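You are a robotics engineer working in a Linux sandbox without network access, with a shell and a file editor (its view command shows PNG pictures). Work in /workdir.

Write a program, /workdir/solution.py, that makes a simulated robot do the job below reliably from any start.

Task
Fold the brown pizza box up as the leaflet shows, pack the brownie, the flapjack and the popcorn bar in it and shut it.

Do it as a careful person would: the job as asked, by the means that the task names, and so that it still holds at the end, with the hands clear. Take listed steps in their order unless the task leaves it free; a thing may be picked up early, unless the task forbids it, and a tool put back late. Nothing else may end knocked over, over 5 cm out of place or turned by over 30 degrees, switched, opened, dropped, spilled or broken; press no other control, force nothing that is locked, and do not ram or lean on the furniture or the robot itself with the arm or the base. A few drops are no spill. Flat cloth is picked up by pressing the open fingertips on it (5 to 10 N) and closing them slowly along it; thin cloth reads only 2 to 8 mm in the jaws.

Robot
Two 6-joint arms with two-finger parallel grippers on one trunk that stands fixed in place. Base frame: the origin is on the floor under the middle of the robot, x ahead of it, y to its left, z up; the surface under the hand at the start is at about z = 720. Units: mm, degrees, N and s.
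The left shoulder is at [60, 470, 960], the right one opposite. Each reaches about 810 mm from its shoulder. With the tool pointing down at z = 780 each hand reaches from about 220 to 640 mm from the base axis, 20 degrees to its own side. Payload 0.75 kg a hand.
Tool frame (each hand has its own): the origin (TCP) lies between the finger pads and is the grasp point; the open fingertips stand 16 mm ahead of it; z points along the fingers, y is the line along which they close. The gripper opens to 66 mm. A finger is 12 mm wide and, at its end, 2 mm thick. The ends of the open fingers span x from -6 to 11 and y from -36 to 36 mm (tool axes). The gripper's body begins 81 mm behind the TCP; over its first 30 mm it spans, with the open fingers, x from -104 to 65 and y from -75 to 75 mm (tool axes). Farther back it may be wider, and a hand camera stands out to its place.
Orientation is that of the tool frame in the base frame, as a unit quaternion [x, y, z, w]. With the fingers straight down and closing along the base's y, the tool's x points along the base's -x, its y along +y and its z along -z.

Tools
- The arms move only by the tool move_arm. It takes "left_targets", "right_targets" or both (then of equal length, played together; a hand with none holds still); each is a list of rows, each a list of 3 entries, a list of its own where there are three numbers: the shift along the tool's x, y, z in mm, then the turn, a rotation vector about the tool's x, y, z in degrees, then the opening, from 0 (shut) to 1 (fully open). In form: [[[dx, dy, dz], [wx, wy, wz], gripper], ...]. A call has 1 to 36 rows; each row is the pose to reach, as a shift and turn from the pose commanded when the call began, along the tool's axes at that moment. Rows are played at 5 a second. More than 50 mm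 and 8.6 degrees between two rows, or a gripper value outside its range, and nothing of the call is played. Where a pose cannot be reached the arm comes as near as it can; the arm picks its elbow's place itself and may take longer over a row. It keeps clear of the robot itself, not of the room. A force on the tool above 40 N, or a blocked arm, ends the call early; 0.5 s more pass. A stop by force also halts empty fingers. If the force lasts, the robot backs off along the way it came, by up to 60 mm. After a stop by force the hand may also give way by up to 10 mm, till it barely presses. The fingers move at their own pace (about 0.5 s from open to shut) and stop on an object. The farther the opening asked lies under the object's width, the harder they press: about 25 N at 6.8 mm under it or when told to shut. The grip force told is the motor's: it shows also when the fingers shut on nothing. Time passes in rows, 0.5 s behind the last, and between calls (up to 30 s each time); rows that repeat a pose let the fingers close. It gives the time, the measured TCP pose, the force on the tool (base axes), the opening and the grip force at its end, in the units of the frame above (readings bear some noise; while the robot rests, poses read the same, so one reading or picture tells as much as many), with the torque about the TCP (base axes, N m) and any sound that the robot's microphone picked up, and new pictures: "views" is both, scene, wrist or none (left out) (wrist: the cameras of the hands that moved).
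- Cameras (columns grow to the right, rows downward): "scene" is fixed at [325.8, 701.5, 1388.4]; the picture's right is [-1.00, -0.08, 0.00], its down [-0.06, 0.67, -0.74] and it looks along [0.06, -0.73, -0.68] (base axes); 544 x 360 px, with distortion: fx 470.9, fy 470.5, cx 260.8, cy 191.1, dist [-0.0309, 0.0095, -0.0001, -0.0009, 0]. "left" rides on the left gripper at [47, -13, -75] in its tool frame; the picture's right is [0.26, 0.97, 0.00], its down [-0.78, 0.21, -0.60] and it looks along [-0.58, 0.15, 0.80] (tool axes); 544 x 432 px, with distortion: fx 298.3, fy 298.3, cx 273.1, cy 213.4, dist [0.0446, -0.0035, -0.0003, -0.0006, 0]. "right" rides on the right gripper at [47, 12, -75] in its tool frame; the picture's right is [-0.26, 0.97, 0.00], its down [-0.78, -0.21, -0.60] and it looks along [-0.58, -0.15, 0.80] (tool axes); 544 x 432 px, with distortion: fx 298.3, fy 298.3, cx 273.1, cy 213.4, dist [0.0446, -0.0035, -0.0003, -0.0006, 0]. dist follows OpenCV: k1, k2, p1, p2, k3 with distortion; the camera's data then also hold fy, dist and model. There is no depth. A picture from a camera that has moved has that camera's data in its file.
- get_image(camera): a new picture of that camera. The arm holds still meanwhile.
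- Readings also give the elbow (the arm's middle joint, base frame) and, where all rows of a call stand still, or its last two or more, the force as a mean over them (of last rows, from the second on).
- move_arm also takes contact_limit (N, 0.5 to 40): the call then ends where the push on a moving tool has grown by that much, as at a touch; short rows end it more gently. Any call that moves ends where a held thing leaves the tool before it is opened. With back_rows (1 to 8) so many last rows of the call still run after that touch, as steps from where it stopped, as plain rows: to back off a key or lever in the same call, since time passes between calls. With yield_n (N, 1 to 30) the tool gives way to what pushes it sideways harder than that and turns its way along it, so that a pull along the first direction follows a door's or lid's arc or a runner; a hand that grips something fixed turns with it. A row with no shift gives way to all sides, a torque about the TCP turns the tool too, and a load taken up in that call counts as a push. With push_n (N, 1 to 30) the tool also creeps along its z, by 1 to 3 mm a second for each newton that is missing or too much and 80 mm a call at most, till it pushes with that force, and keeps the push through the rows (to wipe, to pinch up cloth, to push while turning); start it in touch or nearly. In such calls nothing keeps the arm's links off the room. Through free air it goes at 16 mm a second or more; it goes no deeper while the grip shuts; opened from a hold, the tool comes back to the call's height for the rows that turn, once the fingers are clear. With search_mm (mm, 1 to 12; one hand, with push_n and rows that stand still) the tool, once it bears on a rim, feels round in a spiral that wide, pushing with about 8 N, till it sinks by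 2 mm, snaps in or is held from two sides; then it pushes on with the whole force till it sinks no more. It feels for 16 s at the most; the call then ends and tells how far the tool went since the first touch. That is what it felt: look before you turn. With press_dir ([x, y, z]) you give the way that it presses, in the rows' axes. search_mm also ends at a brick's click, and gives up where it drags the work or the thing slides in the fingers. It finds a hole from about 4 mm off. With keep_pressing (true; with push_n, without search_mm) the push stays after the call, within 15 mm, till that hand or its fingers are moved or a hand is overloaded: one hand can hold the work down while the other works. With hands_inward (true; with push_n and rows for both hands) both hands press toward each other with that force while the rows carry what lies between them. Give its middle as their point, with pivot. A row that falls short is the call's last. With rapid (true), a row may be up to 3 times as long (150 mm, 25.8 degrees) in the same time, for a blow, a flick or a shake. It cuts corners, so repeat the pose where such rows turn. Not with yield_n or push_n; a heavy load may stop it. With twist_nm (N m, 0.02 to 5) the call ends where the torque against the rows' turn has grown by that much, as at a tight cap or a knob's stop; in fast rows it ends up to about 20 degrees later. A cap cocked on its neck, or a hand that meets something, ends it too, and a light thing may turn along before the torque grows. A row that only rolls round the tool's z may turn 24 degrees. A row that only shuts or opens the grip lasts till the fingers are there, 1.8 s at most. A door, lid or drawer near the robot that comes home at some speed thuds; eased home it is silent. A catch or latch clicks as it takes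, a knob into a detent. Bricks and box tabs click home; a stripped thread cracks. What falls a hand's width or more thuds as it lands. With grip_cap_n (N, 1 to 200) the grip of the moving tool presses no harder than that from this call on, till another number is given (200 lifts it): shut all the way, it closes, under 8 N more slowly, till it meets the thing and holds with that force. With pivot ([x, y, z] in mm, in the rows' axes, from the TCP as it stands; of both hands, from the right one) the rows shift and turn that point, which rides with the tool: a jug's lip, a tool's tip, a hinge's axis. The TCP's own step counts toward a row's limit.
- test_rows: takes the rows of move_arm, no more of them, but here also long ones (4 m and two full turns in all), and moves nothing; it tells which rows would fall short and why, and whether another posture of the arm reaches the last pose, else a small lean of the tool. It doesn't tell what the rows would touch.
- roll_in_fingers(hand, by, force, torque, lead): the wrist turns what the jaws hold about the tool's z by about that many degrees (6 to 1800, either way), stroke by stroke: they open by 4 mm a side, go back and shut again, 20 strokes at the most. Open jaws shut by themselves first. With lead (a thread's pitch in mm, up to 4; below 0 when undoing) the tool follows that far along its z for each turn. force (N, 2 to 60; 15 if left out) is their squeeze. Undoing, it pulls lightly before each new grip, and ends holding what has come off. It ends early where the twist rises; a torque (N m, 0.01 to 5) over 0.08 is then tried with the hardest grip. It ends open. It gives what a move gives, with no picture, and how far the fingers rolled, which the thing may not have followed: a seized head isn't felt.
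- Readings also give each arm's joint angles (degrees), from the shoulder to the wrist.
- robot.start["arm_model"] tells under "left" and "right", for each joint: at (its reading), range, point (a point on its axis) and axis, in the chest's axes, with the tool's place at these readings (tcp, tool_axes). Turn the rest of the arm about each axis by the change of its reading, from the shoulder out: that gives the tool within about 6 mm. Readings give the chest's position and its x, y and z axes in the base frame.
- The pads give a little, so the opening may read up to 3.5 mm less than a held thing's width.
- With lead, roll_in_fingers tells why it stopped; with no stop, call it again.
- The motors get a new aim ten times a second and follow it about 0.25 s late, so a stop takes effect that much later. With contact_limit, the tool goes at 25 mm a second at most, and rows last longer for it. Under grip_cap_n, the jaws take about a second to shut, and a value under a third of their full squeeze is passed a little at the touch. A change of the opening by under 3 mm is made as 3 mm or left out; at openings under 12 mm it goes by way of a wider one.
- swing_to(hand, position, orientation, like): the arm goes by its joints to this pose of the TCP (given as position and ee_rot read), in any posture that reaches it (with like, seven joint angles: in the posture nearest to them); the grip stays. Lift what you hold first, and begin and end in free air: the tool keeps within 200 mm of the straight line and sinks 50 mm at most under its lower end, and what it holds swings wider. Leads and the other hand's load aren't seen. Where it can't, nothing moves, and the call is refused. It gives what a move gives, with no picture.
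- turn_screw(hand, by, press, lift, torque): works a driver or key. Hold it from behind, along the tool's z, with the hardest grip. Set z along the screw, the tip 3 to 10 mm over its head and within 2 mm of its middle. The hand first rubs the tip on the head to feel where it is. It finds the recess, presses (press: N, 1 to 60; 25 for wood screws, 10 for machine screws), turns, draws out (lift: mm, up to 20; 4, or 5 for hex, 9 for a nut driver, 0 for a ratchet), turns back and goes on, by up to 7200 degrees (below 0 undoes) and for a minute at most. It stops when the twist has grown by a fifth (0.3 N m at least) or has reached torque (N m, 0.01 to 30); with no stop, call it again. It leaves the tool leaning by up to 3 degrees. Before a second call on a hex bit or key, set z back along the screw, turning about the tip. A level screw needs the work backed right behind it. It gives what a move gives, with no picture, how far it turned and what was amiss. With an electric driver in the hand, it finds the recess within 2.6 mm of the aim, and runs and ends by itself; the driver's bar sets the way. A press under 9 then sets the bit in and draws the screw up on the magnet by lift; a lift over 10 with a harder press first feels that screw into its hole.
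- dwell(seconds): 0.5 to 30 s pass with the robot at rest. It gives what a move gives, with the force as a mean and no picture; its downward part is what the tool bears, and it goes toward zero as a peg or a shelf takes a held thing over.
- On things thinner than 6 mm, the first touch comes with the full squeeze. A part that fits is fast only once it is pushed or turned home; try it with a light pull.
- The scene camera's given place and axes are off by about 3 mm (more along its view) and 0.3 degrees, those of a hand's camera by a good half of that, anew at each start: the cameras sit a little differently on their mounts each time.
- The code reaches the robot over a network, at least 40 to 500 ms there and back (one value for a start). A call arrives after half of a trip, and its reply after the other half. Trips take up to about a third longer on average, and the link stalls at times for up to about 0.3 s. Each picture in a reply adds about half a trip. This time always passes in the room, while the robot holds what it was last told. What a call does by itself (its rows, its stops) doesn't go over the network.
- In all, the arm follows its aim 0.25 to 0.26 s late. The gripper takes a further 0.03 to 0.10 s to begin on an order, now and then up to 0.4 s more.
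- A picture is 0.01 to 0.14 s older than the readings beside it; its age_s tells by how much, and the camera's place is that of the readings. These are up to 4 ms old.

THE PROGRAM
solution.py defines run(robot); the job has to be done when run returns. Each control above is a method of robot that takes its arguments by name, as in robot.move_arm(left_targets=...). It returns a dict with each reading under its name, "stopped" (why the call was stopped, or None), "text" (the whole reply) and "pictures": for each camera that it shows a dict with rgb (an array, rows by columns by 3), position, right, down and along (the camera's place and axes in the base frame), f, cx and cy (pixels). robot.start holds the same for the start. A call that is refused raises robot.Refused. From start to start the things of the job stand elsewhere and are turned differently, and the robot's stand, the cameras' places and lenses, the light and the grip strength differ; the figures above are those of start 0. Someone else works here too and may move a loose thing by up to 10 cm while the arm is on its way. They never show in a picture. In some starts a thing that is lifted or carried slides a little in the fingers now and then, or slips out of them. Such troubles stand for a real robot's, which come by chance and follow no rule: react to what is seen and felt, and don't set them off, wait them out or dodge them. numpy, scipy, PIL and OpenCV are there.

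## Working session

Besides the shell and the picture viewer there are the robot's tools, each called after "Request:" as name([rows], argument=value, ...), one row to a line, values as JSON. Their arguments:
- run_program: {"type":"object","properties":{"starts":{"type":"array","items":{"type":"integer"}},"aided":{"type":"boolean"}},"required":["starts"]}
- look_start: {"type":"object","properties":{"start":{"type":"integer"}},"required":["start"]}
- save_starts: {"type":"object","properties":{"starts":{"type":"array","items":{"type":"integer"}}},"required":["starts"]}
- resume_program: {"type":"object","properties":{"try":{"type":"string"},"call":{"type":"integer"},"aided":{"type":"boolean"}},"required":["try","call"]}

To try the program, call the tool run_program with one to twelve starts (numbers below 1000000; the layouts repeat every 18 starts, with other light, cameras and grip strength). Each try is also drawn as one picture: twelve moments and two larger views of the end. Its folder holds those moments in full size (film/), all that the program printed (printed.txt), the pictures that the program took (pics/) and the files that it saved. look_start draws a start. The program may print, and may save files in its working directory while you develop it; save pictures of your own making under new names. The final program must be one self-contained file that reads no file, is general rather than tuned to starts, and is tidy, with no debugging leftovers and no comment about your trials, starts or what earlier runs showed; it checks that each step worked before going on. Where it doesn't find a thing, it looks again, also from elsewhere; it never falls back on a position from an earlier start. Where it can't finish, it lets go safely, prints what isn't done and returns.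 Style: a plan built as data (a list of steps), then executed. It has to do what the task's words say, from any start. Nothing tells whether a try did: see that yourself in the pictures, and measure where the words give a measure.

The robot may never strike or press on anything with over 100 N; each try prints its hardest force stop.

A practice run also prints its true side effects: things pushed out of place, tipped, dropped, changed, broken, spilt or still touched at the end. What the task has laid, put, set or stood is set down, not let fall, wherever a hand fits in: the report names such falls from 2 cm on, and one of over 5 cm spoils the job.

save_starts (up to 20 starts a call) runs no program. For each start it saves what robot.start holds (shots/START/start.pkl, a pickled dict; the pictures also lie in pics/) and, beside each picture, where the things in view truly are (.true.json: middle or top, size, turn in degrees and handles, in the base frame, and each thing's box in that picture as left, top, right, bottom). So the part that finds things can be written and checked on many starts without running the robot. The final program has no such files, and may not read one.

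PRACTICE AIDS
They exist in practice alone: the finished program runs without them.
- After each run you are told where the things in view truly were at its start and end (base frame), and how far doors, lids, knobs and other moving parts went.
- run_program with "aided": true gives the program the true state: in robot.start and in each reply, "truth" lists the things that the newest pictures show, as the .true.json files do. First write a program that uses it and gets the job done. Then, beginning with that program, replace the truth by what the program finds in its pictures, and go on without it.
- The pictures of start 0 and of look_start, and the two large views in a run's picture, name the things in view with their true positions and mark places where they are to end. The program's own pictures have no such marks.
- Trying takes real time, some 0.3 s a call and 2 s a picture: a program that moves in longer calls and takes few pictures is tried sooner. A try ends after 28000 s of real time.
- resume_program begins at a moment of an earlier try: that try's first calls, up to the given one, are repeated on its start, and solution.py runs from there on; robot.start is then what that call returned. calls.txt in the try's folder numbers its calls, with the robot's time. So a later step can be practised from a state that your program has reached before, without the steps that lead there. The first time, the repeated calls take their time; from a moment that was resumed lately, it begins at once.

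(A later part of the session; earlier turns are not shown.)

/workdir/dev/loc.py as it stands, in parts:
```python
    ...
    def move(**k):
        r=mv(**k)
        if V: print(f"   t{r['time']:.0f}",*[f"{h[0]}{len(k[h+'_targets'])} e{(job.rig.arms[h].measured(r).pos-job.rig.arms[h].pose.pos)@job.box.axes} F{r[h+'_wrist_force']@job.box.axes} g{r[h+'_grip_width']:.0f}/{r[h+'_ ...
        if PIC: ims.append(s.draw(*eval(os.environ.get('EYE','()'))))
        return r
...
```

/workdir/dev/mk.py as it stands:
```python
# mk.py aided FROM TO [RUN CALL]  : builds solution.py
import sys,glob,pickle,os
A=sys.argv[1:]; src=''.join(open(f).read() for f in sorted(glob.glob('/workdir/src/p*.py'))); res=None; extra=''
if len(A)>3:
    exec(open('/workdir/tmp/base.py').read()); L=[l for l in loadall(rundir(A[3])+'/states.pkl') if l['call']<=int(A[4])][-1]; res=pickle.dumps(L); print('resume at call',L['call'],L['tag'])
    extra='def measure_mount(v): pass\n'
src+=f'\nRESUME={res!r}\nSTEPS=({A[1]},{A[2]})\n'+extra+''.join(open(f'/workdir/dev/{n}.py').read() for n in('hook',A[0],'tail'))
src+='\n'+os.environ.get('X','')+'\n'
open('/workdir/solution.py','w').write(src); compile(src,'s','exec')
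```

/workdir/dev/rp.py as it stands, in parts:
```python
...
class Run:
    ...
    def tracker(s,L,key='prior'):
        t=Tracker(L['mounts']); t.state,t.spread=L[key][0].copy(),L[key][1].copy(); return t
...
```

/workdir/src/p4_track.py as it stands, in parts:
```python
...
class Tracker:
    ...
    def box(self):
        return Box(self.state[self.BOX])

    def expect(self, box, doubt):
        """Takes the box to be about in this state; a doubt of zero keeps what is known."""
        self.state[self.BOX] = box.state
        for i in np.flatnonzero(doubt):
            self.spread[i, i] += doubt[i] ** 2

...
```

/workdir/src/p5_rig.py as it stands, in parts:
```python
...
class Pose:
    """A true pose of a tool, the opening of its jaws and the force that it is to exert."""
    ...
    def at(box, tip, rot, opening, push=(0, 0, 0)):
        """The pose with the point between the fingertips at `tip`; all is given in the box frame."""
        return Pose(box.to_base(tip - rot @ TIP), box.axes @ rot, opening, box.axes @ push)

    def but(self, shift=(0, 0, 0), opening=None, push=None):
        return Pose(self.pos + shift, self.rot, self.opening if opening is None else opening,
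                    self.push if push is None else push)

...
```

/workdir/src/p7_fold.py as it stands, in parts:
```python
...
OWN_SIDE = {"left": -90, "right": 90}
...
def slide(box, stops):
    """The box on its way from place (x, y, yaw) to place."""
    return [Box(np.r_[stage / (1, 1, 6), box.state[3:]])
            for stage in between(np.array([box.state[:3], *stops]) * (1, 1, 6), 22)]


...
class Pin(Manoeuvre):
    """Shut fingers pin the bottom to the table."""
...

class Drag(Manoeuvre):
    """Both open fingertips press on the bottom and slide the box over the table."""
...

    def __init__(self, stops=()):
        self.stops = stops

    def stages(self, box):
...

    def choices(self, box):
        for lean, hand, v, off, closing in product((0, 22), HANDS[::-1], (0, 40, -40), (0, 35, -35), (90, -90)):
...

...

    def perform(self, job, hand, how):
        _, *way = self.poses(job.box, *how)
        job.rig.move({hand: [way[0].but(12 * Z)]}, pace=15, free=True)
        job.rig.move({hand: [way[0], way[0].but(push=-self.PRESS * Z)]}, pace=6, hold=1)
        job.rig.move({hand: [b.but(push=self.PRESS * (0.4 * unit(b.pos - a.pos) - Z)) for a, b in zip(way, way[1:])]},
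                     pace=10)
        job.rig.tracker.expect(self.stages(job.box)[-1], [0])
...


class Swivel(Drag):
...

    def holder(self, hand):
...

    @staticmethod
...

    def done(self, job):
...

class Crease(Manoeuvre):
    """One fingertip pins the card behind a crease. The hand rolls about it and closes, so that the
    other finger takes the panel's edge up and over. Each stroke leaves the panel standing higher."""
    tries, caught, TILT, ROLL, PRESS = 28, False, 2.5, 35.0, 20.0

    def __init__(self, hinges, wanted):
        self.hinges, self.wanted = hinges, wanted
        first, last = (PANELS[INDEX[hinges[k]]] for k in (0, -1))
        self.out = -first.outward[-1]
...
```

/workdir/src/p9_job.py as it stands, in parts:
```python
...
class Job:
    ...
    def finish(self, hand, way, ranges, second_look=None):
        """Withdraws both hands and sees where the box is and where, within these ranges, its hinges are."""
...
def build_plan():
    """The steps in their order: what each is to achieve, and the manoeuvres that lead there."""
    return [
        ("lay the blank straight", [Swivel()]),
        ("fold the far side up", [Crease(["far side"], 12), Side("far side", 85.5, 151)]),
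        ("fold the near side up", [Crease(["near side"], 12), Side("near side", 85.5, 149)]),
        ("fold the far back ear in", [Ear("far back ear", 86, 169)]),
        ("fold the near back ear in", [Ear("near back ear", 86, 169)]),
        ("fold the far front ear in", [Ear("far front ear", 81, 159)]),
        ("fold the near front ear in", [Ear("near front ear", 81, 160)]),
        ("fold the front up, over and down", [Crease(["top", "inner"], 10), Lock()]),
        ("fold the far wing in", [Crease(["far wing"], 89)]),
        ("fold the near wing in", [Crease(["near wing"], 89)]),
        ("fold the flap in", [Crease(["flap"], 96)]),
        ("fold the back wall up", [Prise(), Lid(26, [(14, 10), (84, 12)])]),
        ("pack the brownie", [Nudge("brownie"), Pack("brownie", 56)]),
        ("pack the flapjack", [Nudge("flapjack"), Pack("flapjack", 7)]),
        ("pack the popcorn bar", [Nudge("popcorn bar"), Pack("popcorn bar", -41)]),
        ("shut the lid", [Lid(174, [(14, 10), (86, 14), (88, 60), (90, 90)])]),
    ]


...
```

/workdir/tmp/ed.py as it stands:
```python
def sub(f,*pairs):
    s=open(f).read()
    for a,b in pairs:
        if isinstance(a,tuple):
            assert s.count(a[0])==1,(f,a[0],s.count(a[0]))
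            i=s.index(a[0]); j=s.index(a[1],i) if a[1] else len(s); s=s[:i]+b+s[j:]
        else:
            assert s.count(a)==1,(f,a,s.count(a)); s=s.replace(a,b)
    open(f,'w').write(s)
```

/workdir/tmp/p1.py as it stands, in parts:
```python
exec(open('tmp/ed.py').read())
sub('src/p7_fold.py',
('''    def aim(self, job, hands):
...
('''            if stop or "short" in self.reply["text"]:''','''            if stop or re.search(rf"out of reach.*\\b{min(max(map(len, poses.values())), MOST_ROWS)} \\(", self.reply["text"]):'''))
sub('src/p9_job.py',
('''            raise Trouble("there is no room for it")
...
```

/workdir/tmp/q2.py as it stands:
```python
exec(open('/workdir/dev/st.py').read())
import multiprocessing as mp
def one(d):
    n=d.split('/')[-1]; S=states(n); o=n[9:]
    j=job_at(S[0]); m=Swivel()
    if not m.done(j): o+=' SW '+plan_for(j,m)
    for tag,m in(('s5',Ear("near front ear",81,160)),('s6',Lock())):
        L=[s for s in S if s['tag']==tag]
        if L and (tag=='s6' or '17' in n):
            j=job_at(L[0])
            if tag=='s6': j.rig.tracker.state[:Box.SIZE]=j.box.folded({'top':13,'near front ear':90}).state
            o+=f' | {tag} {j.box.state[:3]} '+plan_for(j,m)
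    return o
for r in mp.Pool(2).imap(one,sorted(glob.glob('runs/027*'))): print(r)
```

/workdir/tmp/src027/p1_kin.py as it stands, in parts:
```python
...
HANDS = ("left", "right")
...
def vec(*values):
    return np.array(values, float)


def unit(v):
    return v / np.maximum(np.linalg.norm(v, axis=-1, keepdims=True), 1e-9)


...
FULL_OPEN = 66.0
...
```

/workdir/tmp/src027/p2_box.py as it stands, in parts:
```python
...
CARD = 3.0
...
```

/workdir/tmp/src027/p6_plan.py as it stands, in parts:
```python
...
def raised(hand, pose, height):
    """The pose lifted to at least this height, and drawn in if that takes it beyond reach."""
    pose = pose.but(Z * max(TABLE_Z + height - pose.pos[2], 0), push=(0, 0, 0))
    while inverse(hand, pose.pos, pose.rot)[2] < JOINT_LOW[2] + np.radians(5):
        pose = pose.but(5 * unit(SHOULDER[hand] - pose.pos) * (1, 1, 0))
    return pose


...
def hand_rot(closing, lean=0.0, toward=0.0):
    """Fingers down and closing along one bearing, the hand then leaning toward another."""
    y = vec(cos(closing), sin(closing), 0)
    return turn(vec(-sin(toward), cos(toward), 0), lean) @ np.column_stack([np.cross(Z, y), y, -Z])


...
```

```bash
cd /workdir; export OMP_NUM_THREADS=1; python3 - <<'E'
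exec(open('tmp/ed.py').read())
sub('src/p7_fold.py',(('class Drag(Manoeuvre):','class Crease(Manoeuvre):'),'''class Drag(Manoeuvre):
    """Both open fingertips press on the bottom and slide the box over the table."""
    wants_room, PRESS, OPENING = False, 13.0, FULL_OPEN

    def __init__(self, stops=()):
        self.stops = stops

    def stages(self, box):
        return slide(box, self.stops)

    def choices(self, box):
        for lean, hand, v, off, closing in product((0, 22), HANDS[::-1], (0, 40, -40), (0, 35, -35), (90, -90)):
            yield hand, (vec(0, v, CARD), hand_rot(OWN_SIDE[hand] + off + closing, lean, OWN_SIDE[hand] + off))

    def poses(self, box, tip, rot):
        return ([Pose.at(box, tip + 87 * Z, rot, FULL_OPEN)]
                + [Pose.at(stage, tip, rot, self.OPENING) for stage in self.stages(box)])

    def perform(self, job, hand, how):
        _, *way = self.poses(job.box, *how)
        job.rig.move({hand: [way[0].but(12 * Z)]}, pace=15, free=True)
        job.rig.move({hand: [way[0], way[0].but(push=-self.PRESS * Z)]}, pace=6, hold=1)
        job.rig.move({hand: [b.but(push=self.PRESS * (0.4 * unit(b.pos - a.pos) - Z)) for a, b in zip(way, way[1:])]},
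                     pace=10)
        job.rig.tracker.expect(self.stages(job.box)[-1], [0])
        job.finish(hand, [way[-1].but(push=-self.PRESS * Z), way[-1], raised(hand, way[-1], 150).but(0, FULL_OPEN)], {})


class Swivel(Drag):
    """Shut fingers push a blank that lies much askew round by its edge, while the other hand pins its middle."""
    wants_room, PRESS, OPENING = True, 6.0, 0

    def holder(self, hand):
        return Pin(hand, [(0, 0)], 5)

    @staticmethod
    def lack(box):
        return np.clip(box.yaw, 170, 206) - box.yaw

    def done(self, job):
        return abs(self.lack(job.box)) < 8 or self.tries < 4

    def stages(self, box):
        return slide(box, [box.state[:3] + (self.lack(box) + 6 * np.sign(self.lack(box))) * Z])

    def choices(self, box):
        for lean, off, closing in product((10, 25), (0, 35, -35), (90, -90)):
            yield "left", (vec(-95 * np.sign(self.lack(box)), -168, 0), hand_rot(closing, lean, OWN_SIDE["left"] + off))


'''))
E
timeout 500 python3 dev/loc.py 8,7,3 0 1 2>&1 | cut -c1-200; sed -i "s/    return o$/    return o if 'SW' in o else ''/" tmp/q2.py; sed -i "s/runs\/027\*/runs\/027_start7/" tmp/q2.py; python3 tmp/q2.py
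```

```text
8: 41s (9) drag[ 320. -125.  155.], drag[ 310. -116.  167.]
7: 76s (22) drag[295.  11. 147.], drag[287.  21. 158.] HIT['tray/inner:5'], drag[295.  -2. 157.], drag[285.   7. 168.]
3: 25s (5) drag[327. -97. 164.]
7 SW to[298. -30. 148.] l9:1.12 1s
```

```bash
cd /workdir; export OMP_NUM_THREADS=1; python3 - <<'E'
exec(open('tmp/ed.py').read())
sub('src/p9_job.py',('''        ("lay the blank straight", [Swivel()]),
''',''),('[Crease(["far side"], 12)','[Swivel(), Crease(["far side"], 12)'))
E
timeout 570 python3 dev/loc.py 8,4,10,12 2>&1 | cut -c1-1100
```

```text
8: 1166s (162) drag[ 320. -125.  155.], drag[ 310. -116.  167.], FS=18, FS=91, -, NS=17 FS=89, NS=91 FS=82, FS=88, NS=88 FS=92 FBE=104, -, NS=91 NBE=99 FS=89, NS=88 FS=92 FFE=98, NS=91 NFE=97 FS=89, FS=92, top=7 inner=21 NS=88 NFE=95 FS=88 FFE=95, -, front=90 top=89 inner=90 NS=90 NFE=90 NBE=99 FS=90 FFE=90 FBE=104, !a move was cut short (force), !a move was cut short (force), -, FW=71, FW=103, -, NW=25 FW=99, NW=33, NW=70, NW=103, flap=24 NW=101, flap=29, flap=39, flap=83, flap=110, back=14 lid=3 flap=107, back=30 lid=9 flap=106, P[ 2. 54. 15.], P[-0.  7. 15.], P[  1. -41.  15.], back=90 lid=91
4: 1089s (188) FS=19, drag[ 361. -183.  193.], FS=89, FS=90, NS=18 FS=88, NS=89, NS=87 FS=90 FBE=104, FS=88, NBE=101, FS=85, FFE=96, -, NS=91 NFE=93, top=7 inner=16, -, front=90 top=89 inner=90 NFE=90 NBE=101 FS=90 FFE=90 FBE=104, FW=26, FW=68, FW=102, FW=100, NW=24 FW=99, NW=29, NW=66, NW=101, flap=25 NW=99, flap=65, flap=102, back=15 lid=3 flap=99, back=32 lid=10, back=34, NS=92, NS=90, P[-2.  5. 15.], P[  1. -41.  15.], -, back=90 lid=91
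10: 1136s (173) FS=19, FS=89, NS=18 FS=87, NS=89, FS=90, FBE=101, NBE=103 FS=88, FS=91 FFE=91 FBE=92, NS=91 NFE=96 FS=88, NS=88, top=6 inner=13 NFE=93, front=90 top=89 inner=90 NS=90 NFE=90 NBE=104 FS=90 FFE=90 FBE=101, !a move was cut short (force), !a move was cut short (force), FW=77, FW=106, -, NW=20 FW=102, NW=24, NW=26, NW=31, NW=44, NW=69, NW=101, flap=25 NW=99, flap=33, flap=68, flap=102, back=15 lid=3 flap=99, back=31 lid=10, P[ 1. 51. 15.], P[ 2.  4. 15.], P[  1. -43.  15.], -, back=90 lid=91
12: 1123s (175) FS=18, FS=91, NS=17 FS=88, NS=90 FS=87, NS=88 FBE=104, -, NBE=104, FS=92 FFE=99 FBE=98, NS=90 NFE=97 FS=89, NS=89, top=3 inner=5, -, top=6 inner=18, front=90 top=89 inner=90 NS=90 NFE=90 NBE=104 FS=90 FFE=90 FBE=104, FW=25, FW=75, FW=107, NW=24 FW=104, NW=27, NW=29, NW=65, NW=103, flap=26 NW=100, flap=66, flap=103, back=14 lid=3 flap=100, back=29 lid=9, back=31, P[-2. 51. 15.], P[-4.  6. 15.], P[ -2. -43.  15.], back=90 lid=91
```

```bash
cd /workdir; X="WATCHES={14:(8,'both')}" python3 dev/mk.py aided 0 15; cp -r src tmp/src028
```

```text
(no output)
```

Request:
run_program(starts=[21,22,26,28,29,30,18,23,25,34,35,33], aided=true)

```text
start 21: the program ran to its end; ended at 1389 s after 555 calls; force stops 1, the hardest at 40 N; side effects: bake tray was pushed out of place; bake box lid is still touched; bake box flap is still touched; picture: runs/028_start21/film.png
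truly, at the start (base frame, mm): brown pizza box middle [330.0, -104.0, 721.0], turned 158.0 degrees; brownie middle [428.0, 330.0, 736.0], turned -155.0 degrees; brown pizza box inside top [330.0, -106.0, 723.0], turned 158.0 degrees; flapjack middle [456.0, 265.0, 736.0], turned -159.0 degrees; popcorn bar middle [484.0, 201.0, 736.0], turned -156.0 degrees; brown pizza box right side middle [227.0, -63.0, 721.0], turned to -0.0 degrees (shut 90.0, open 0.0); brown pizza box right front ear middle [271.0, 46.0, 721.0], turned to -0.0 degrees (shut 90.0, open 0.0); brown pizza box front wall middle [374.0, 4.0, 721.0], turned to -0.0 degrees (shut 90.0, open 0.0); small baking tray middle [456.0, 265.0, 723.0], turned -157.0 degrees; brown pizza box wall top middle [384.0, 29.0, 721.0], turned to -0.0 degrees (shut 90.0, open 0.0); brown pizza box inner wall middle [395.0, 55.0, 721.0], turned to -0.0 degrees (shut 90.0, open 0.0); brown pizza box right back ear middle [184.0, -170.0, 721.0], turned to 0.0 degrees (shut 90.0, open 0.0); brown pizza box back wall middle [287.0, -212.0, 721.0], turned to -0.0 degrees (shut 90.0, open 0.0); brown pizza box left side middle [433.0, -146.0, 721.0], turned to -0.0 degrees (shut 90.0, open 0.0); brown pizza box left front ear middle [477.0, -37.0, 721.0], turned to -0.0 degrees (shut 90.0, open 0.0); brown pizza box left back ear middle [390.0, -253.0, 721.0], turned to 0.0 degrees (shut 90.0, open 0.0)
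truly, at the end (base frame, mm): brown pizza box middle [428.0, 113.0, 721.0], turned 174.0 degrees; brownie middle [421.0, 61.0, 735.0], turned 170.0 degrees; brown pizza box inside top [428.0, 111.0, 723.0], turned 174.0 degrees; flapjack middle [427.0, 104.0, 735.0], turned 176.0 degrees; popcorn bar middle [439.0, 151.0, 735.0], turned 176.0 degrees; brown pizza box lid middle [422.0, 54.0, 836.0], turned to 59.5 degrees (shut 90.0, open 0.0); brown pizza box lid flap middle [428.0, 109.0, 886.0], turned to 132.5 degrees (shut 90.0, open 0.0); brown pizza box right lid wing middle [341.0, 79.0, 827.0], turned to 84.8 degrees (shut 90.0, open 0.0); brown pizza box left lid wing middle [502.0, 63.0, 828.0], turned to 102.2 degrees (shut 90.0, open 0.0); brown pizza box right back ear middle [360.0, 39.0, 746.0], turned to 108.3 degrees (shut 90.0, open 0.0); brown pizza box right side middle [342.0, 121.0, 746.0], turned to 88.8 degrees (shut 90.0, open 0.0); brown pizza box back wall middle [418.0, 12.0, 744.0], turned to 67.2 degrees (shut 90.0, open 0.0); brown pizza box wall top middle [437.0, 201.0, 771.0], turned to 83.3 degrees (shut 90.0, open 0.0); brown pizza box left back ear middle [479.0, 25.0, 745.0], turned to 103.2 degrees (shut 90.0, open 0.0); brown pizza box left side middle [514.0, 104.0, 746.0], turned to 91.3 degrees (shut 90.0, open 0.0); brown pizza box inner wall middle [436.0, 197.0, 747.0], turned to 95.8 degrees (shut 90.0, open 0.0)
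truly, parts that move: brown pizza box right side turns from 90 (shut) to 0 (open) degrees: -0 at the start, -0 to 147.3 on the way, 88.8 at the end; brown pizza box right front ear turns from 90 (shut) to 0 (open) degrees: -0 at the start, -30.2 to 166.5 on the way, 89.6 at the end; brown pizza box front wall turns from 90 (shut) to 0 (open) degrees: -0 at the start, -1 to 90.5 on the way, 89.5 at the end; brown pizza box wall top turns from 90 (shut) to 0 (open) degrees: -0 at the start, -0 to 97.7 on the way, 83.3 at the end; brown pizza box inner wall turns from 90 (shut) to 0 (open) degrees: -0 at the start, -1.4 to 106.9 on the way, 95.8 at the end; brown pizza box right back ear turns from 90 (shut) to 0 (open) degrees: 0 at the start, -30.2 to 172 on the way, 108.3 at the end; brown pizza box back wall turns from 90 (shut) to 0 (open) degrees: -0 at the start, -0.5 to 90.6 on the way, 67.2 at the end; brown pizza box left side turns from 90 (shut) to 0 (open) degrees: -0 at the start, -0 to 147.2 on the way, 91.3 at the end
FAILED 14

start 22: the program ran to its end; ended at 1858 s after 760 calls; force stops 0; side effects: none; picture: runs/028_start22/film.png
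truly, at the start (base frame, mm): brown pizza box middle [356.0, -246.0, 721.0], turned -166.0 degrees; brownie middle [484.0, 246.0, 736.0], turned 162.0 degrees; brown pizza box inside top [357.0, -247.0, 723.0], turned -166.0 degrees; flapjack middle [460.0, 180.0, 736.0], turned 158.0 degrees; popcorn bar middle [436.0, 114.0, 736.0], turned 161.0 degrees; brown pizza box front wall middle [329.0, -133.0, 721.0], turned to -0.0 degrees (shut 90.0, open 0.0); brown pizza box wall top middle [322.0, -106.0, 721.0], turned to -0.0 degrees (shut 90.0, open 0.0); brown pizza box inner wall middle [315.0, -79.0, 721.0], turned to 0.0 degrees (shut 90.0, open 0.0); small baking tray middle [460.0, 180.0, 723.0], turned 160.0 degrees; brown pizza box left front ear middle [436.0, -105.0, 721.0], turned to -0.0 degrees (shut 90.0, open 0.0); brown pizza box right side middle [249.0, -272.0, 721.0], turned to 0.0 degrees (shut 90.0, open 0.0); brown pizza box left side middle [464.0, -219.0, 721.0], turned to 0.0 degrees (shut 90.0, open 0.0); brown pizza box back wall middle [384.0, -358.0, 721.0], turned to -0.0 degrees (shut 90.0, open 0.0); brown pizza box right back ear middle [277.0, -385.0, 721.0], turned to 0.0 degrees (shut 90.0, open 0.0); brown pizza box left back ear middle [492.0, -331.0, 721.0], turned to 0.0 degrees (shut 90.0, open 0.0); leaflet middle [668.0, -218.0, 853.0], turned -80.0 degrees
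truly, at the end (base frame, mm): brown pizza box middle [384.0, -42.0, 721.0], turned -175.0 degrees; brownie middle [394.0, -94.0, 735.0], turned -176.0 degrees; brown pizza box inside top [384.0, -43.0, 723.0], turned -175.0 degrees; flapjack middle [462.0, 187.0, 736.0], turned 160.0 degrees; popcorn bar middle [441.0, 120.0, 736.0], turned 163.0 degrees; brown pizza box lid flap middle [408.0, -307.0, 853.0], turned to 102.6 degrees (shut 90.0, open 0.0); brown pizza box right lid wing middle [321.0, -247.0, 811.0], turned to 92.9 degrees (shut 90.0, open 0.0); brown pizza box lid middle [402.0, -248.0, 793.0], turned to -1.0 degrees (shut 90.0, open 0.0); brown pizza box left lid wing middle [482.0, -233.0, 811.0], turned to 93.3 degrees (shut 90.0, open 0.0); brown pizza box wall top middle [377.0, 46.0, 771.0], turned to 83.6 degrees (shut 90.0, open 0.0); brown pizza box right side middle [298.0, -49.0, 746.0], turned to 88.9 degrees (shut 90.0, open 0.0); brown pizza box inner wall middle [377.0, 43.0, 747.0], turned to 95.5 degrees (shut 90.0, open 0.0); brown pizza box front wall middle [376.0, 50.0, 746.0], turned to 89.5 degrees (shut 90.0, open 0.0); brown pizza box back wall middle [394.0, -154.0, 735.0], turned to 32.6 degrees (shut 90.0, open 0.0); brown pizza box right back ear middle [333.0, -134.0, 746.0], turned to 91.9 degrees (shut 90.0, open 0.0); brown pizza box left back ear middle [450.0, -124.0, 745.0], turned to 90.7 degrees (shut 90.0, open 0.0)
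truly, parts that move: brown pizza box front wall turns from 90 (shut) to 0 (open) degrees: -0 at the start, -0.4 to 90.5 on the way, 89.5 at the end; brown pizza box wall top turns from 90 (shut) to 0 (open) degrees: -0 at the start, -0 to 97.6 on the way, 83.6 at the end; brown pizza box inner wall turns from 90 (shut) to 0 (open) degrees: 0 at the start, -1.4 to 109.6 on the way, 95.5 at the end; brown pizza box left front ear turns from 90 (shut) to 0 (open) degrees: -0 at the start, -74.7 to 166.8 on the way, 89.6 at the end; brown pizza box right side turns from 90 (shut) to 0 (open) degrees: 0 at the start, 0 to 147.1 on the way, 88.9 at the end; brown pizza box left side turns from 90 (shut) to 0 (open) degrees: 0 at the start, 0 to 159.7 on the way, 91.5 at the end; brown pizza box back wall turns from 90 (shut) to 0 (open) degrees: -0 at the start, -0.3 to 87.1 on the way, 32.6 at the end; brown pizza box right back ear turns from 90 (shut) to 0 (open) degrees: 0 at the start, -29.3 to 172 on the way, 91.9 at the end
FAILED 11

start 26: the program ran to its end; ended at 1978 s after 772 calls; force stops 0; side effects: none; picture: runs/028_start26/film.png
truly, at the start (base frame, mm): brown pizza box middle [327.0, -141.0, 721.0], turned 154.0 degrees; brownie middle [302.0, 289.0, 736.0], turned -130.0 degrees; brown pizza box inside top [327.0, -142.0, 723.0], turned 154.0 degrees; flapjack middle [354.0, 242.0, 736.0], turned -134.0 degrees; popcorn bar middle [406.0, 196.0, 736.0], turned -131.0 degrees; small baking tray middle [354.0, 242.0, 723.0], turned -132.0 degrees; brown pizza box right front ear middle [280.0, 14.0, 721.0], turned to -0.0 degrees (shut 90.0, open 0.0); brown pizza box front wall middle [379.0, -36.0, 721.0], turned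 to -0.0 degrees (shut 90.0, open 0.0); brown pizza box right side middle [228.0, -91.0, 721.0], turned to 0.0 degrees (shut 90.0, open 0.0); brown pizza box wall top middle [391.0, -11.0, 721.0], turned to -0.0 degrees (shut 90.0, open 0.0); brown pizza box inner wall middle [403.0, 13.0, 721.0], turned to 0.0 degrees (shut 90.0, open 0.0); brown pizza box left front ear middle [479.0, -84.0, 721.0], turned to -0.0 degrees (shut 90.0, open 0.0); brown pizza box left side middle [427.0, -190.0, 721.0], turned to 0.0 degrees (shut 90.0, open 0.0); brown pizza box back wall middle [276.0, -245.0, 721.0], turned to -0.0 degrees (shut 90.0, open 0.0); brown pizza box left back ear middle [376.0, -294.0, 721.0], turned to 0.0 degrees (shut 90.0, open 0.0); leaflet middle [632.0, -166.0, 853.0], turned -88.0 degrees
truly, at the end (base frame, mm): brown pizza box middle [387.0, -38.0, 721.0], turned -174.0 degrees; brownie middle [388.0, -90.0, 735.0], turned 6.0 degrees; brown pizza box inside top [387.0, -39.0, 723.0], turned -174.0 degrees; flapjack middle [354.0, 242.0, 736.0], turned -134.0 degrees; popcorn bar middle [406.0, 196.0, 736.0], turned -131.0 degrees; brown pizza box lid flap middle [415.0, -313.0, 837.0], turned to 102.7 degrees (shut 90.0, open 0.0); brown pizza box right lid wing middle [327.0, -252.0, 801.0], turned to 92.4 degrees (shut 90.0, open 0.0); brown pizza box lid middle [408.0, -249.0, 783.0], turned to -1.1 degrees (shut 90.0, open 0.0); brown pizza box left lid wing middle [488.0, -236.0, 801.0], turned to 93.8 degrees (shut 90.0, open 0.0); brown pizza box wall top middle [378.0, 50.0, 771.0], turned to 83.1 degrees (shut 90.0, open 0.0); brown pizza box right side middle [301.0, -46.0, 746.0], turned to 88.8 degrees (shut 90.0, open 0.0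); brown pizza box inner wall middle [379.0, 47.0, 747.0], turned to 96.0 degrees (shut 90.0, open 0.0); brown pizza box front wall middle [378.0, 54.0, 746.0], turned to 89.5 degrees (shut 90.0, open 0.0); brown pizza box right back ear middle [337.0, -132.0, 747.0], turned to 89.2 degrees (shut 90.0, open 0.0); brown pizza box back wall middle [398.0, -151.0, 733.0], turned to 27.6 degrees (shut 90.0, open 0.0); brown pizza box left back ear middle [454.0, -118.0, 745.0], turned to 92.7 degrees (shut 90.0, open 0.0)
truly, parts that move: brown pizza box right front ear turns from 90 (shut) to 0 (open) degrees: -0 at the start, -26 to 157.6 on the way, 89.6 at the end; brown pizza box front wall turns from 90 (shut) to 0 (open) degrees: -0 at the start, -0.6 to 90.5 on the way, 89.5 at the end; brown pizza box right side turns from 90 (shut) to 0 (open) degrees: 0 at the start, 0 to 145.5 on the way, 88.8 at the end; brown pizza box wall top turns from 90 (shut) to 0 (open) degrees: -0 at the start, -0 to 97.5 on the way, 83.1 at the end; brown pizza box inner wall turns from 90 (shut) to 0 (open) degrees: 0 at the start, -1.1 to 109.3 on the way, 96 at the end; brown pizza box left front ear turns from 90 (shut) to 0 (open) degrees: -0 at the start, -29.3 to 158.1 on the way, 89.6 at the end; brown pizza box left side turns from 90 (shut) to 0 (open) degrees: 0 at the start, 0 to 147.1 on the way, 91.5 at the end; brown pizza box back wall turns from 90 (shut) to 0 (open) degrees: -0 at the start, -0.4 to 84.6 on the way, 27.6 at the end
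FAILED 11

start 28: the program ran to its end; ended at 1619 s after 579 calls; force stops 2, the hardest at 40 N; side effects: bake tray was pushed out of place; picture: runs/028_start28/film.png
truly, at the start (base frame, mm): brown pizza box middle [418.0, -117.0, 721.0], turned 167.0 degrees; brownie middle [455.0, 348.0, 736.0], turned -121.0 degrees; brown pizza box inside top [418.0, -118.0, 723.0], turned 167.0 degrees; flapjack middle [514.0, 310.0, 736.0], turned -125.0 degrees; popcorn bar middle [573.0, 272.0, 736.0], turned -122.0 degrees; brown pizza box right side middle [310.0, -92.0, 721.0], turned to 0.0 degrees (shut 90.0, open 0.0); brown pizza box right front ear middle [337.0, 23.0, 721.0], turned to -0.0 degrees (shut 90.0, open 0.0); brown pizza box front wall middle [445.0, -3.0, 721.0], turned to -0.0 degrees (shut 90.0, open 0.0); brown pizza box right back ear middle [284.0, -204.0, 721.0], turned to 0.0 degrees (shut 90.0, open 0.0); brown pizza box wall top middle [451.0, 24.0, 721.0], turned to -0.0 degrees (shut 90.0, open 0.0); brown pizza box back wall middle [392.0, -230.0, 721.0], turned to -0.0 degrees (shut 90.0, open 0.0); brown pizza box inner wall middle [457.0, 51.0, 721.0], turned to 0.0 degrees (shut 90.0, open 0.0); brown pizza box left side middle [527.0, -142.0, 721.0], turned to 0.0 degrees (shut 90.0, open 0.0); brown pizza box left front ear middle [553.0, -27.0, 721.0], turned to -0.0 degrees (shut 90.0, open 0.0); small baking tray middle [514.0, 310.0, 723.0], turned -123.0 degrees; brown pizza box left back ear middle [501.0, -254.0, 721.0], turned to 0.0 degrees (shut 90.0, open 0.0)
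truly, at the end (base frame, mm): brown pizza box middle [399.0, 280.0, 721.0], turned 148.0 degrees; brownie middle [373.0, 236.0, 735.0], turned 149.0 degrees; brown pizza box inside top [398.0, 278.0, 723.0], turned 148.0 degrees; flapjack middle [394.0, 270.0, 735.0], turned 148.0 degrees; popcorn bar middle [426.0, 309.0, 735.0], turned 148.0 degrees; brown pizza box left back ear middle [403.0, 175.0, 745.0], turned to 93.8 degrees (shut 90.0, open 0.0); brown pizza box left lid wing middle [357.0, 60.0, 783.0], turned to 93.2 degrees (shut 90.0, open 0.0); brown pizza box left side middle [472.0, 234.0, 746.0], turned to 91.2 degrees (shut 90.0, open 0.0); brown pizza box back wall middle [337.0, 181.0, 722.0], turned to 0.1 degrees (shut 90.0, open 0.0); brown pizza box lid middle [285.0, 97.0, 765.0], turned to 30.2 degrees (shut 90.0, open 0.0); brown pizza box right back ear middle [302.0, 237.0, 746.0], turned to 92.3 degrees (shut 90.0, open 0.0); brown pizza box lid flap middle [250.0, 41.0, 827.0], turned to 86.6 degrees (shut 90.0, open 0.0); brown pizza box right side middle [325.0, 326.0, 746.0], turned to 89.4 degrees (shut 90.0, open 0.0); brown pizza box right lid wing middle [220.0, 145.0, 784.0], turned to 93.7 degrees (shut 90.0, open 0.0); brown pizza box wall top middle [446.0, 355.0, 771.0], turned to 83.1 degrees (shut 90.0, open 0.0); brown pizza box right front ear middle [397.0, 385.0, 746.0], turned to 89.6 degrees (shut 90.0, open 0.0)
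truly, parts that move: brown pizza box right side turns from 90 (shut) to 0 (open) degrees: 0 at the start, 0 to 146.8 on the way, 89.4 at the end; brown pizza box right front ear turns from 90 (shut) to 0 (open) degrees: -0 at the start, -28.1 to 163.3 on the way, 89.6 at the end; brown pizza box front wall turns from 90 (shut) to 0 (open) degrees: -0 at the start, -1 to 90.5 on the way, 89.5 at the end; brown pizza box right back ear turns from 90 (shut) to 0 (open) degrees: 0 at the start, -28.1 to 170.8 on the way, 92.3 at the end; brown pizza box wall top turns from 90 (shut) to 0 (open) degrees: -0 at the start, -0 to 97.5 on the way, 83.1 at the end; brown pizza box back wall turns from 90 (shut) to 0 (open) degrees: -0 at the start, -0.4 to 90.6 on the way, 0.1 at the end; brown pizza box inner wall turns from 90 (shut) to 0 (open) degrees: 0 at the start, -0.6 to 110.5 on the way, 96 at the end; brown pizza box left side turns from 90 (shut) to 0 (open) degrees: 0 at the start, 0 to 148 on the way, 91.2 at the end
FAILED 14

start 29: the program ran to its end; ended at 1753 s after 663 calls; force stops 1, the hardest at 40 N; side effects: bake tray was pushed out of place; picture: runs/028_start29/film.png
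truly, at the start (base frame, mm): brown pizza box middle [345.0, -84.0, 721.0], turned 170.0 degrees; brownie middle [389.0, 250.0, 736.0], turned -56.0 degrees; brown pizza box inside top [345.0, -86.0, 723.0], turned 170.0 degrees; flapjack middle [449.0, 287.0, 736.0], turned -60.0 degrees; popcorn bar middle [508.0, 325.0, 736.0], turned -57.0 degrees; brown pizza box right front ear middle [256.0, 50.0, 721.0], turned to -0.0 degrees (shut 90.0, open 0.0); brown pizza box front wall middle [365.0, 30.0, 721.0], turned to -0.0 degrees (shut 90.0, open 0.0); brown pizza box right side middle [236.0, -66.0, 721.0], turned to 0.0 degrees (shut 90.0, open 0.0); brown pizza box wall top middle [370.0, 58.0, 721.0], turned to -0.0 degrees (shut 90.0, open 0.0); brown pizza box inner wall middle [374.0, 85.0, 721.0], turned to 0.0 degrees (shut 90.0, open 0.0); brown pizza box left front ear middle [475.0, 13.0, 721.0], turned to -0.0 degrees (shut 90.0, open 0.0); small baking tray middle [449.0, 287.0, 723.0], turned -58.0 degrees; brown pizza box right back ear middle [216.0, -180.0, 721.0], turned to 0.0 degrees (shut 90.0, open 0.0); brown pizza box left side middle [455.0, -103.0, 721.0], turned to 0.0 degrees (shut 90.0, open 0.0); brown pizza box back wall middle [326.0, -199.0, 721.0], turned to -0.0 degrees (shut 90.0, open 0.0); brown pizza box left back ear middle [435.0, -217.0, 721.0], turned to 0.0 degrees (shut 90.0, open 0.0)
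truly, at the end (base frame, mm): brown pizza box middle [373.0, -101.0, 721.0], turned -172.0 degrees; brownie middle [380.0, -159.0, 735.0], turned -171.0 degrees; brown pizza box inside top [374.0, -103.0, 723.0], turned -172.0 degrees; flapjack middle [379.0, -111.0, 735.0], turned -170.0 degrees; popcorn bar middle [367.0, -64.0, 735.0], turned -170.0 degrees; brown pizza box wall top middle [362.0, -13.0, 771.0], turned to 82.9 degrees (shut 90.0, open 0.0); brown pizza box front wall middle [361.0, -10.0, 746.0], turned to 89.5 degrees (shut 90.0, open 0.0); brown pizza box inner wall middle [362.0, -17.0, 747.0], turned to 96.1 degrees (shut 90.0, open 0.0); brown pizza box lid flap middle [412.0, -381.0, 826.0], turned to 89.8 degrees (shut 90.0, open 0.0); brown pizza box left side middle [459.0, -89.0, 746.0], turned to 91.3 degrees (shut 90.0, open 0.0); brown pizza box right side middle [287.0, -113.0, 746.0], turned to 89.0 degrees (shut 90.0, open 0.0); brown pizza box right lid wing middle [320.0, -321.0, 786.0], turned to 89.2 degrees (shut 90.0, open 0.0); brown pizza box left back ear middle [443.0, -179.0, 745.0], turned to 93.3 degrees (shut 90.0, open 0.0); brown pizza box right back ear middle [326.0, -195.0, 746.0], turned to 92.6 degrees (shut 90.0, open 0.0); brown pizza box lid middle [403.0, -316.0, 768.0], turned to 22.4 degrees (shut 90.0, open 0.0); brown pizza box back wall middle [389.0, -216.0, 724.0], turned to 6.0 degrees (shut 90.0, open 0.0)
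truly, parts that move: brown pizza box right front ear turns from 90 (shut) to 0 (open) degrees: -0 at the start, -27.9 to 165.1 on the way, 89.6 at the end; brown pizza box front wall turns from 90 (shut) to 0 (open) degrees: -0 at the start, -1 to 90.5 on the way, 89.5 at the end; brown pizza box right side turns from 90 (shut) to 0 (open) degrees: 0 at the start, 0 to 146.6 on the way, 89 at the end; brown pizza box wall top turns from 90 (shut) to 0 (open) degrees: -0 at the start, -0 to 97.4 on the way, 82.9 at the end; brown pizza box inner wall turns from 90 (shut) to 0 (open) degrees: 0 at the start, -1.3 to 110 on the way, 96.1 at the end; brown pizza box left front ear turns from 90 (shut) to 0 (open) degrees: -0 at the start, -49.1 to 162.4 on the way, 89.6 at the end; brown pizza box right back ear turns from 90 (shut) to 0 (open) degrees: 0 at the start, -27.9 to 172 on the way, 92.6 at the end; brown pizza box left side turns from 90 (shut) to 0 (open) degrees: 0 at the start, 0 to 152.3 on the way, 91.3 at the end
FAILED 14

start 30: the program ran to its end; ended at 1744 s after 638 calls; force stops 0; side effects: none; picture: runs/028_start30/film.png
truly, at the start (base frame, mm): brown pizza box middle [366.0, -72.0, 721.0], turned -162.0 degrees; brownie middle [421.0, 251.0, 736.0], turned 42.0 degrees; brown pizza box inside top [366.0, -74.0, 723.0], turned -162.0 degrees; flapjack middle [376.0, 305.0, 736.0], turned 38.0 degrees; popcorn bar middle [332.0, 358.0, 736.0], turned 41.0 degrees; brown pizza box right front ear middle [224.0, 6.0, 721.0], turned to -0.0 degrees (shut 90.0, open 0.0); brown pizza box right side middle [260.0, -106.0, 721.0], turned to 0.0 degrees (shut 90.0, open 0.0); brown pizza box front wall middle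 [330.0, 39.0, 721.0], turned to -0.0 degrees (shut 90.0, open 0.0); brown pizza box wall top middle [322.0, 65.0, 721.0], turned to -0.0 degrees (shut 90.0, open 0.0); brown pizza box inner wall middle [313.0, 91.0, 721.0], turned to 0.0 degrees (shut 90.0, open 0.0); brown pizza box right back ear middle [296.0, -216.0, 721.0], turned to 0.0 degrees (shut 90.0, open 0.0); brown pizza box left front ear middle [435.0, 74.0, 721.0], turned to -0.0 degrees (shut 90.0, open 0.0); brown pizza box left side middle [472.0, -38.0, 721.0], turned to 0.0 degrees (shut 90.0, open 0.0); brown pizza box back wall middle [402.0, -183.0, 721.0], turned to -0.0 degrees (shut 90.0, open 0.0); small baking tray middle [376.0, 305.0, 723.0], turned 40.0 degrees; brown pizza box left back ear middle [507.0, -148.0, 721.0], turned to 0.0 degrees (shut 90.0, open 0.0)
truly, at the end (base frame, mm): brown pizza box middle [410.0, 31.0, 722.0], turned -177.0 degrees; brownie middle [421.0, 251.0, 736.0], turned 42.0 degrees; brown pizza box inside top [410.0, 30.0, 723.0], turned -177.0 degrees; flapjack middle [376.0, 305.0, 736.0], turned 38.0 degrees; popcorn bar middle [332.0, 358.0, 736.0], turned 41.0 degrees; brown pizza box wall top middle [405.0, 120.0, 771.0], turned to 87.9 degrees (shut 90.0, open 0.0); brown pizza box front wall middle [405.0, 123.0, 746.0], turned to 89.4 degrees (shut 90.0, open 0.0); brown pizza box inner wall middle [405.0, 116.0, 747.0], turned to 91.3 degrees (shut 90.0, open 0.0); brown pizza box right front ear middle [348.0, 117.0, 746.0], turned to 89.6 degrees (shut 90.0, open 0.0); brown pizza box right lid wing middle [340.0, -185.0, 779.0], turned to 91.1 degrees (shut 90.0, open 0.0); brown pizza box lid flap middle [425.0, -250.0, 816.0], turned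 to 102.2 degrees (shut 90.0, open 0.0); brown pizza box left side middle [497.0, 36.0, 746.0], turned to 89.1 degrees (shut 90.0, open 0.0); brown pizza box right side middle [323.0, 27.0, 746.0], turned to 89.1 degrees (shut 90.0, open 0.0); brown pizza box lid middle [422.0, -186.0, 761.0], turned to 27.1 degrees (shut 90.0, open 0.0); brown pizza box right back ear middle [355.0, -66.0, 746.0], turned to 76.5 degrees (shut 90.0, open 0.0); brown pizza box left lid wing middle [503.0, -176.0, 779.0], turned to 91.0 degrees (shut 90.0, open 0.0)
truly, parts that move: brown pizza box right front ear turns from 90 (shut) to 0 (open) degrees: -0 at the start, -68.9 to 158.3 on the way, 89.6 at the end; brown pizza box right side turns from 90 (shut) to 0 (open) degrees: 0 at the start, 0 to 157.8 on the way, 89.1 at the end; brown pizza box front wall turns from 90 (shut) to 0 (open) degrees: -0 at the start, -1 to 90.5 on the way, 89.4 at the end; brown pizza box wall top turns from 90 (shut) to 0 (open) degrees: -0 at the start, -0 to 98.2 on the way, 87.9 at the end; brown pizza box inner wall turns from 90 (shut) to 0 (open) degrees: 0 at the start, -1.2 to 109.7 on the way, 91.3 at the end; brown pizza box right back ear turns from 90 (shut) to 0 (open) degrees: 0 at the start, -68.8 to 172 on the way, 76.5 at the end; brown pizza box left front ear turns from 90 (shut) to 0 (open) degrees: -0 at the start, -74.3 to 158.9 on the way, 89.6 at the end; brown pizza box left side turns from 90 (shut) to 0 (open) degrees: 0 at the start, 0 to 159.6 on the way, 89.1 at the end
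FAILED 10

start 18: the program ran to its end; ended at 2216 s after 747 calls; force stops 2, the hardest at 40 N; side effects: bake tray was pushed out of place; bake box left dust is still touched; picture: runs/028_start18/film.png
truly, at the start (base frame, mm): brown pizza box middle [369.0, -119.0, 721.0], turned -165.0 degrees; brownie middle [451.0, 268.0, 736.0], turned -119.0 degrees; brown pizza box inside top [370.0, -121.0, 723.0], turned -165.0 degrees; flapjack middle [511.0, 232.0, 736.0], turned -123.0 degrees; popcorn bar middle [571.0, 196.0, 736.0], turned -120.0 degrees; brown pizza box back wall middle [400.0, -231.0, 721.0], turned to -0.0 degrees (shut 90.0, open 0.0); brown pizza box left side middle [477.0, -90.0, 721.0], turned to 0.0 degrees (shut 90.0, open 0.0); brown pizza box left back ear middle [507.0, -202.0, 721.0], turned to 0.0 degrees (shut 90.0, open 0.0); brown pizza box right side middle [262.0, -149.0, 721.0], turned to 0.0 degrees (shut 90.0, open 0.0); brown pizza box front wall middle [339.0, -7.0, 721.0], turned to -0.0 degrees (shut 90.0, open 0.0); brown pizza box right back ear middle [293.0, -260.0, 721.0], turned to 0.0 degrees (shut 90.0, open 0.0); brown pizza box left front ear middle [445.0, 23.0, 721.0], turned to -0.0 degrees (shut 90.0, open 0.0); brown pizza box wall top middle [331.0, 20.0, 721.0], turned to -0.0 degrees (shut 90.0, open 0.0); brown pizza box right front ear middle [231.0, -35.0, 721.0], turned to -0.0 degrees (shut 90.0, open 0.0); brown pizza box inner wall middle [324.0, 46.0, 721.0], turned to 0.0 degrees (shut 90.0, open 0.0); brown pizza box lid middle [429.0, -338.0, 721.0], turned to 0.0 degrees (shut 90.0, open 0.0)
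truly, at the end (base frame, mm): brown pizza box middle [241.0, -17.0, 721.0], turned -8.0 degrees; brownie middle [252.0, 38.0, 735.0], turned -7.0 degrees; flapjack middle [240.0, -6.0, 735.0], turned -9.0 degrees; popcorn bar middle [239.0, -60.0, 735.0], turned -10.0 degrees; brown pizza box lid flap middle [255.0, 78.0, 923.0], turned to 103.5 degrees (shut 90.0, open 0.0); brown pizza box right lid wing middle [336.0, 71.0, 845.0], turned to 93.8 degrees (shut 90.0, open 0.0); brown pizza box lid middle [259.0, 102.0, 843.0], turned to 48.5 degrees (shut 90.0, open 0.0); brown pizza box left lid wing middle [177.0, 95.0, 845.0], turned to 95.0 degrees (shut 90.0, open 0.0); brown pizza box right back ear middle [312.0, 60.0, 745.0], turned to 93.1 degrees (shut 90.0, open 0.0); brown pizza box right side middle [326.0, -30.0, 746.0], turned to 91.2 degrees (shut 90.0, open 0.0); brown pizza box back wall middle [257.0, 91.0, 739.0], turned to 45.2 degrees (shut 90.0, open 0.0); brown pizza box wall top middle [228.0, -104.0, 771.0], turned to 87.2 degrees (shut 90.0, open 0.0); brown pizza box left back ear middle [196.0, 77.0, 745.0], turned to 93.5 degrees (shut 90.0, open 0.0); brown pizza box inner wall middle [229.0, -101.0, 747.0], turned to 91.9 degrees (shut 90.0, open 0.0); small baking tray middle [534.0, 305.0, 723.0], turned -111.0 degrees; leaflet middle [692.0, -143.0, 853.0], turned -100.0 degrees
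truly, parts that move: brown pizza box back wall turns from 90 (shut) to 0 (open) degrees: -0 at the start, -0.3 to 90.6 on the way, 45.2 at the end; brown pizza box left side turns from 90 (shut) to 0 (open) degrees: 0 at the start, 0 to 159.1 on the way, 91.4 at the end; brown pizza box left back ear turns from 90 (shut) to 0 (open) degrees: 0 at the start, -72.7 to 172 on the way, 93.5 at the end; brown pizza box right side turns from 90 (shut) to 0 (open) degrees: 0 at the start, 0 to 146.6 on the way, 91.2 at the end; brown pizza box front wall turns from 90 (shut) to 0 (open) degrees: -0 at the start, -1 to 90.5 on the way, 89.4 at the end; brown pizza box right back ear turns from 90 (shut) to 0 (open) degrees: 0 at the start, -27.9 to 172 on the way, 93.1 at the end; brown pizza box left front ear turns from 90 (shut) to 0 (open) degrees: -0 at the start, -72.7 to 163.6 on the way, 89.6 at the end; brown pizza box wall top turns from 90 (shut) to 0 (open) degrees: -0 at the start, -0 to 97.8 on the way, 87.2 at the end
FAILED 14

start 23: the program ran to its end; ended at 2111 s after 791 calls; force stops 2, the hardest at 41 N; side effects: bake tray was pushed out of place; picture: runs/028_start23/film.png
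truly, at the start (base frame, mm): brown pizza box middle [291.0, -183.0, 721.0], turned -160.0 degrees; brownie middle [431.0, 243.0, 736.0], turned 135.0 degrees; brown pizza box inside top [292.0, -184.0, 723.0], turned -160.0 degrees; flapjack middle [380.0, 195.0, 736.0], turned 131.0 degrees; popcorn bar middle [329.0, 147.0, 736.0], turned 134.0 degrees; brown pizza box left back ear middle [435.0, -253.0, 721.0], turned to 0.0 degrees (shut 90.0, open 0.0); leaflet middle [620.0, -258.0, 853.0], turned -96.0 degrees; brown pizza box left side middle [395.0, -145.0, 721.0], turned to 0.0 degrees (shut 90.0, open 0.0); brown pizza box back wall middle [331.0, -292.0, 721.0], turned to -0.0 degrees (shut 90.0, open 0.0); brown pizza box left lid wing middle [465.0, -365.0, 721.0], turned to 0.0 degrees (shut 90.0, open 0.0); small baking tray middle [380.0, 195.0, 723.0], turned 133.0 degrees; brown pizza box lid middle [369.0, -396.0, 721.0], turned to 0.0 degrees (shut 90.0, open 0.0); brown pizza box left front ear middle [355.0, -34.0, 721.0], turned to -0.0 degrees (shut 90.0, open 0.0); brown pizza box front wall middle [251.0, -74.0, 721.0], turned to -0.0 degrees (shut 90.0, open 0.0); brown pizza box right back ear middle [227.0, -330.0, 721.0], turned to 0.0 degrees (shut 90.0, open 0.0); brown pizza box right side middle [187.0, -221.0, 721.0], turned to 0.0 degrees (shut 90.0, open 0.0)
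truly, at the end (base frame, mm): brown pizza box middle [322.0, 195.0, 721.0], turned -174.0 degrees; brownie middle [323.0, 143.0, 735.0], turned 6.0 degrees; brown pizza box inside top [322.0, 193.0, 723.0], turned -174.0 degrees; flapjack middle [329.0, 191.0, 735.0], turned 5.0 degrees; popcorn bar middle [327.0, 239.0, 735.0], turned 5.0 degrees; brown pizza box lid flap middle [327.0, 143.0, 916.0], turned to 102.4 degrees (shut 90.0, open 0.0); brown pizza box wall top middle [313.0, 283.0, 771.0], turned to 85.5 degrees (shut 90.0, open 0.0); brown pizza box lid middle [331.0, 100.0, 843.0], turned to 54.2 degrees (shut 90.0, open 0.0); brown pizza box right lid wing middle [249.0, 111.0, 841.0], turned to 93.9 degrees (shut 90.0, open 0.0); brown pizza box inner wall middle [314.0, 279.0, 747.0], turned to 93.7 degrees (shut 90.0, open 0.0); brown pizza box front wall middle [313.0, 287.0, 746.0], turned to 89.4 degrees (shut 90.0, open 0.0); brown pizza box left lid wing middle [415.0, 127.0, 841.0], turned to 79.0 degrees (shut 90.0, open 0.0); brown pizza box right side middle [236.0, 187.0, 746.0], turned to 90.2 degrees (shut 90.0, open 0.0); brown pizza box left side middle [407.0, 204.0, 746.0], turned to 91.5 degrees (shut 90.0, open 0.0); small baking tray middle [369.0, 374.0, 723.0], turned 96.0 degrees; brown pizza box right back ear middle [272.0, 103.0, 746.0], turned to 92.7 degrees (shut 90.0, open 0.0)
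truly, parts that move: brown pizza box left back ear turns from 90 (shut) to 0 (open) degrees: 0 at the start, -73.7 to 172 on the way, 93.6 at the end; brown pizza box left side turns from 90 (shut) to 0 (open) degrees: 0 at the start, 0 to 159.4 on the way, 91.5 at the end; brown pizza box back wall turns from 90 (shut) to 0 (open) degrees: -0 at the start, -0.6 to 90.6 on the way, 53 at the end; brown pizza box left lid wing turns from 90 (shut) to 0 (open) degrees: 0 at the start, 0 to 170.7 on the way, 79 at the end; brown pizza box lid turns from 90 (shut) to 0 (open) degrees: 0 at the start, -2.1 to 92 on the way, 54.2 at the end; brown pizza box left front ear turns from 90 (shut) to 0 (open) degrees: -0 at the start, -73.8 to 167.4 on the way, 89.6 at the end; brown pizza box front wall turns from 90 (shut) to 0 (open) degrees: -0 at the start, -1.1 to 90.5 on the way, 89.4 at the end; brown pizza box right back ear turns from 90 (shut) to 0 (open) degrees: 0 at the start, -52.9 to 172 on the way, 92.7 at the end
FAILED 14

start 25: the program ran to its end; ended at 1422 s after 502 calls; force stops 1, the hardest at 40 N; side effects: bake box lid is still touched; bake box flap is still touched; picture: runs/028_start25/film.png
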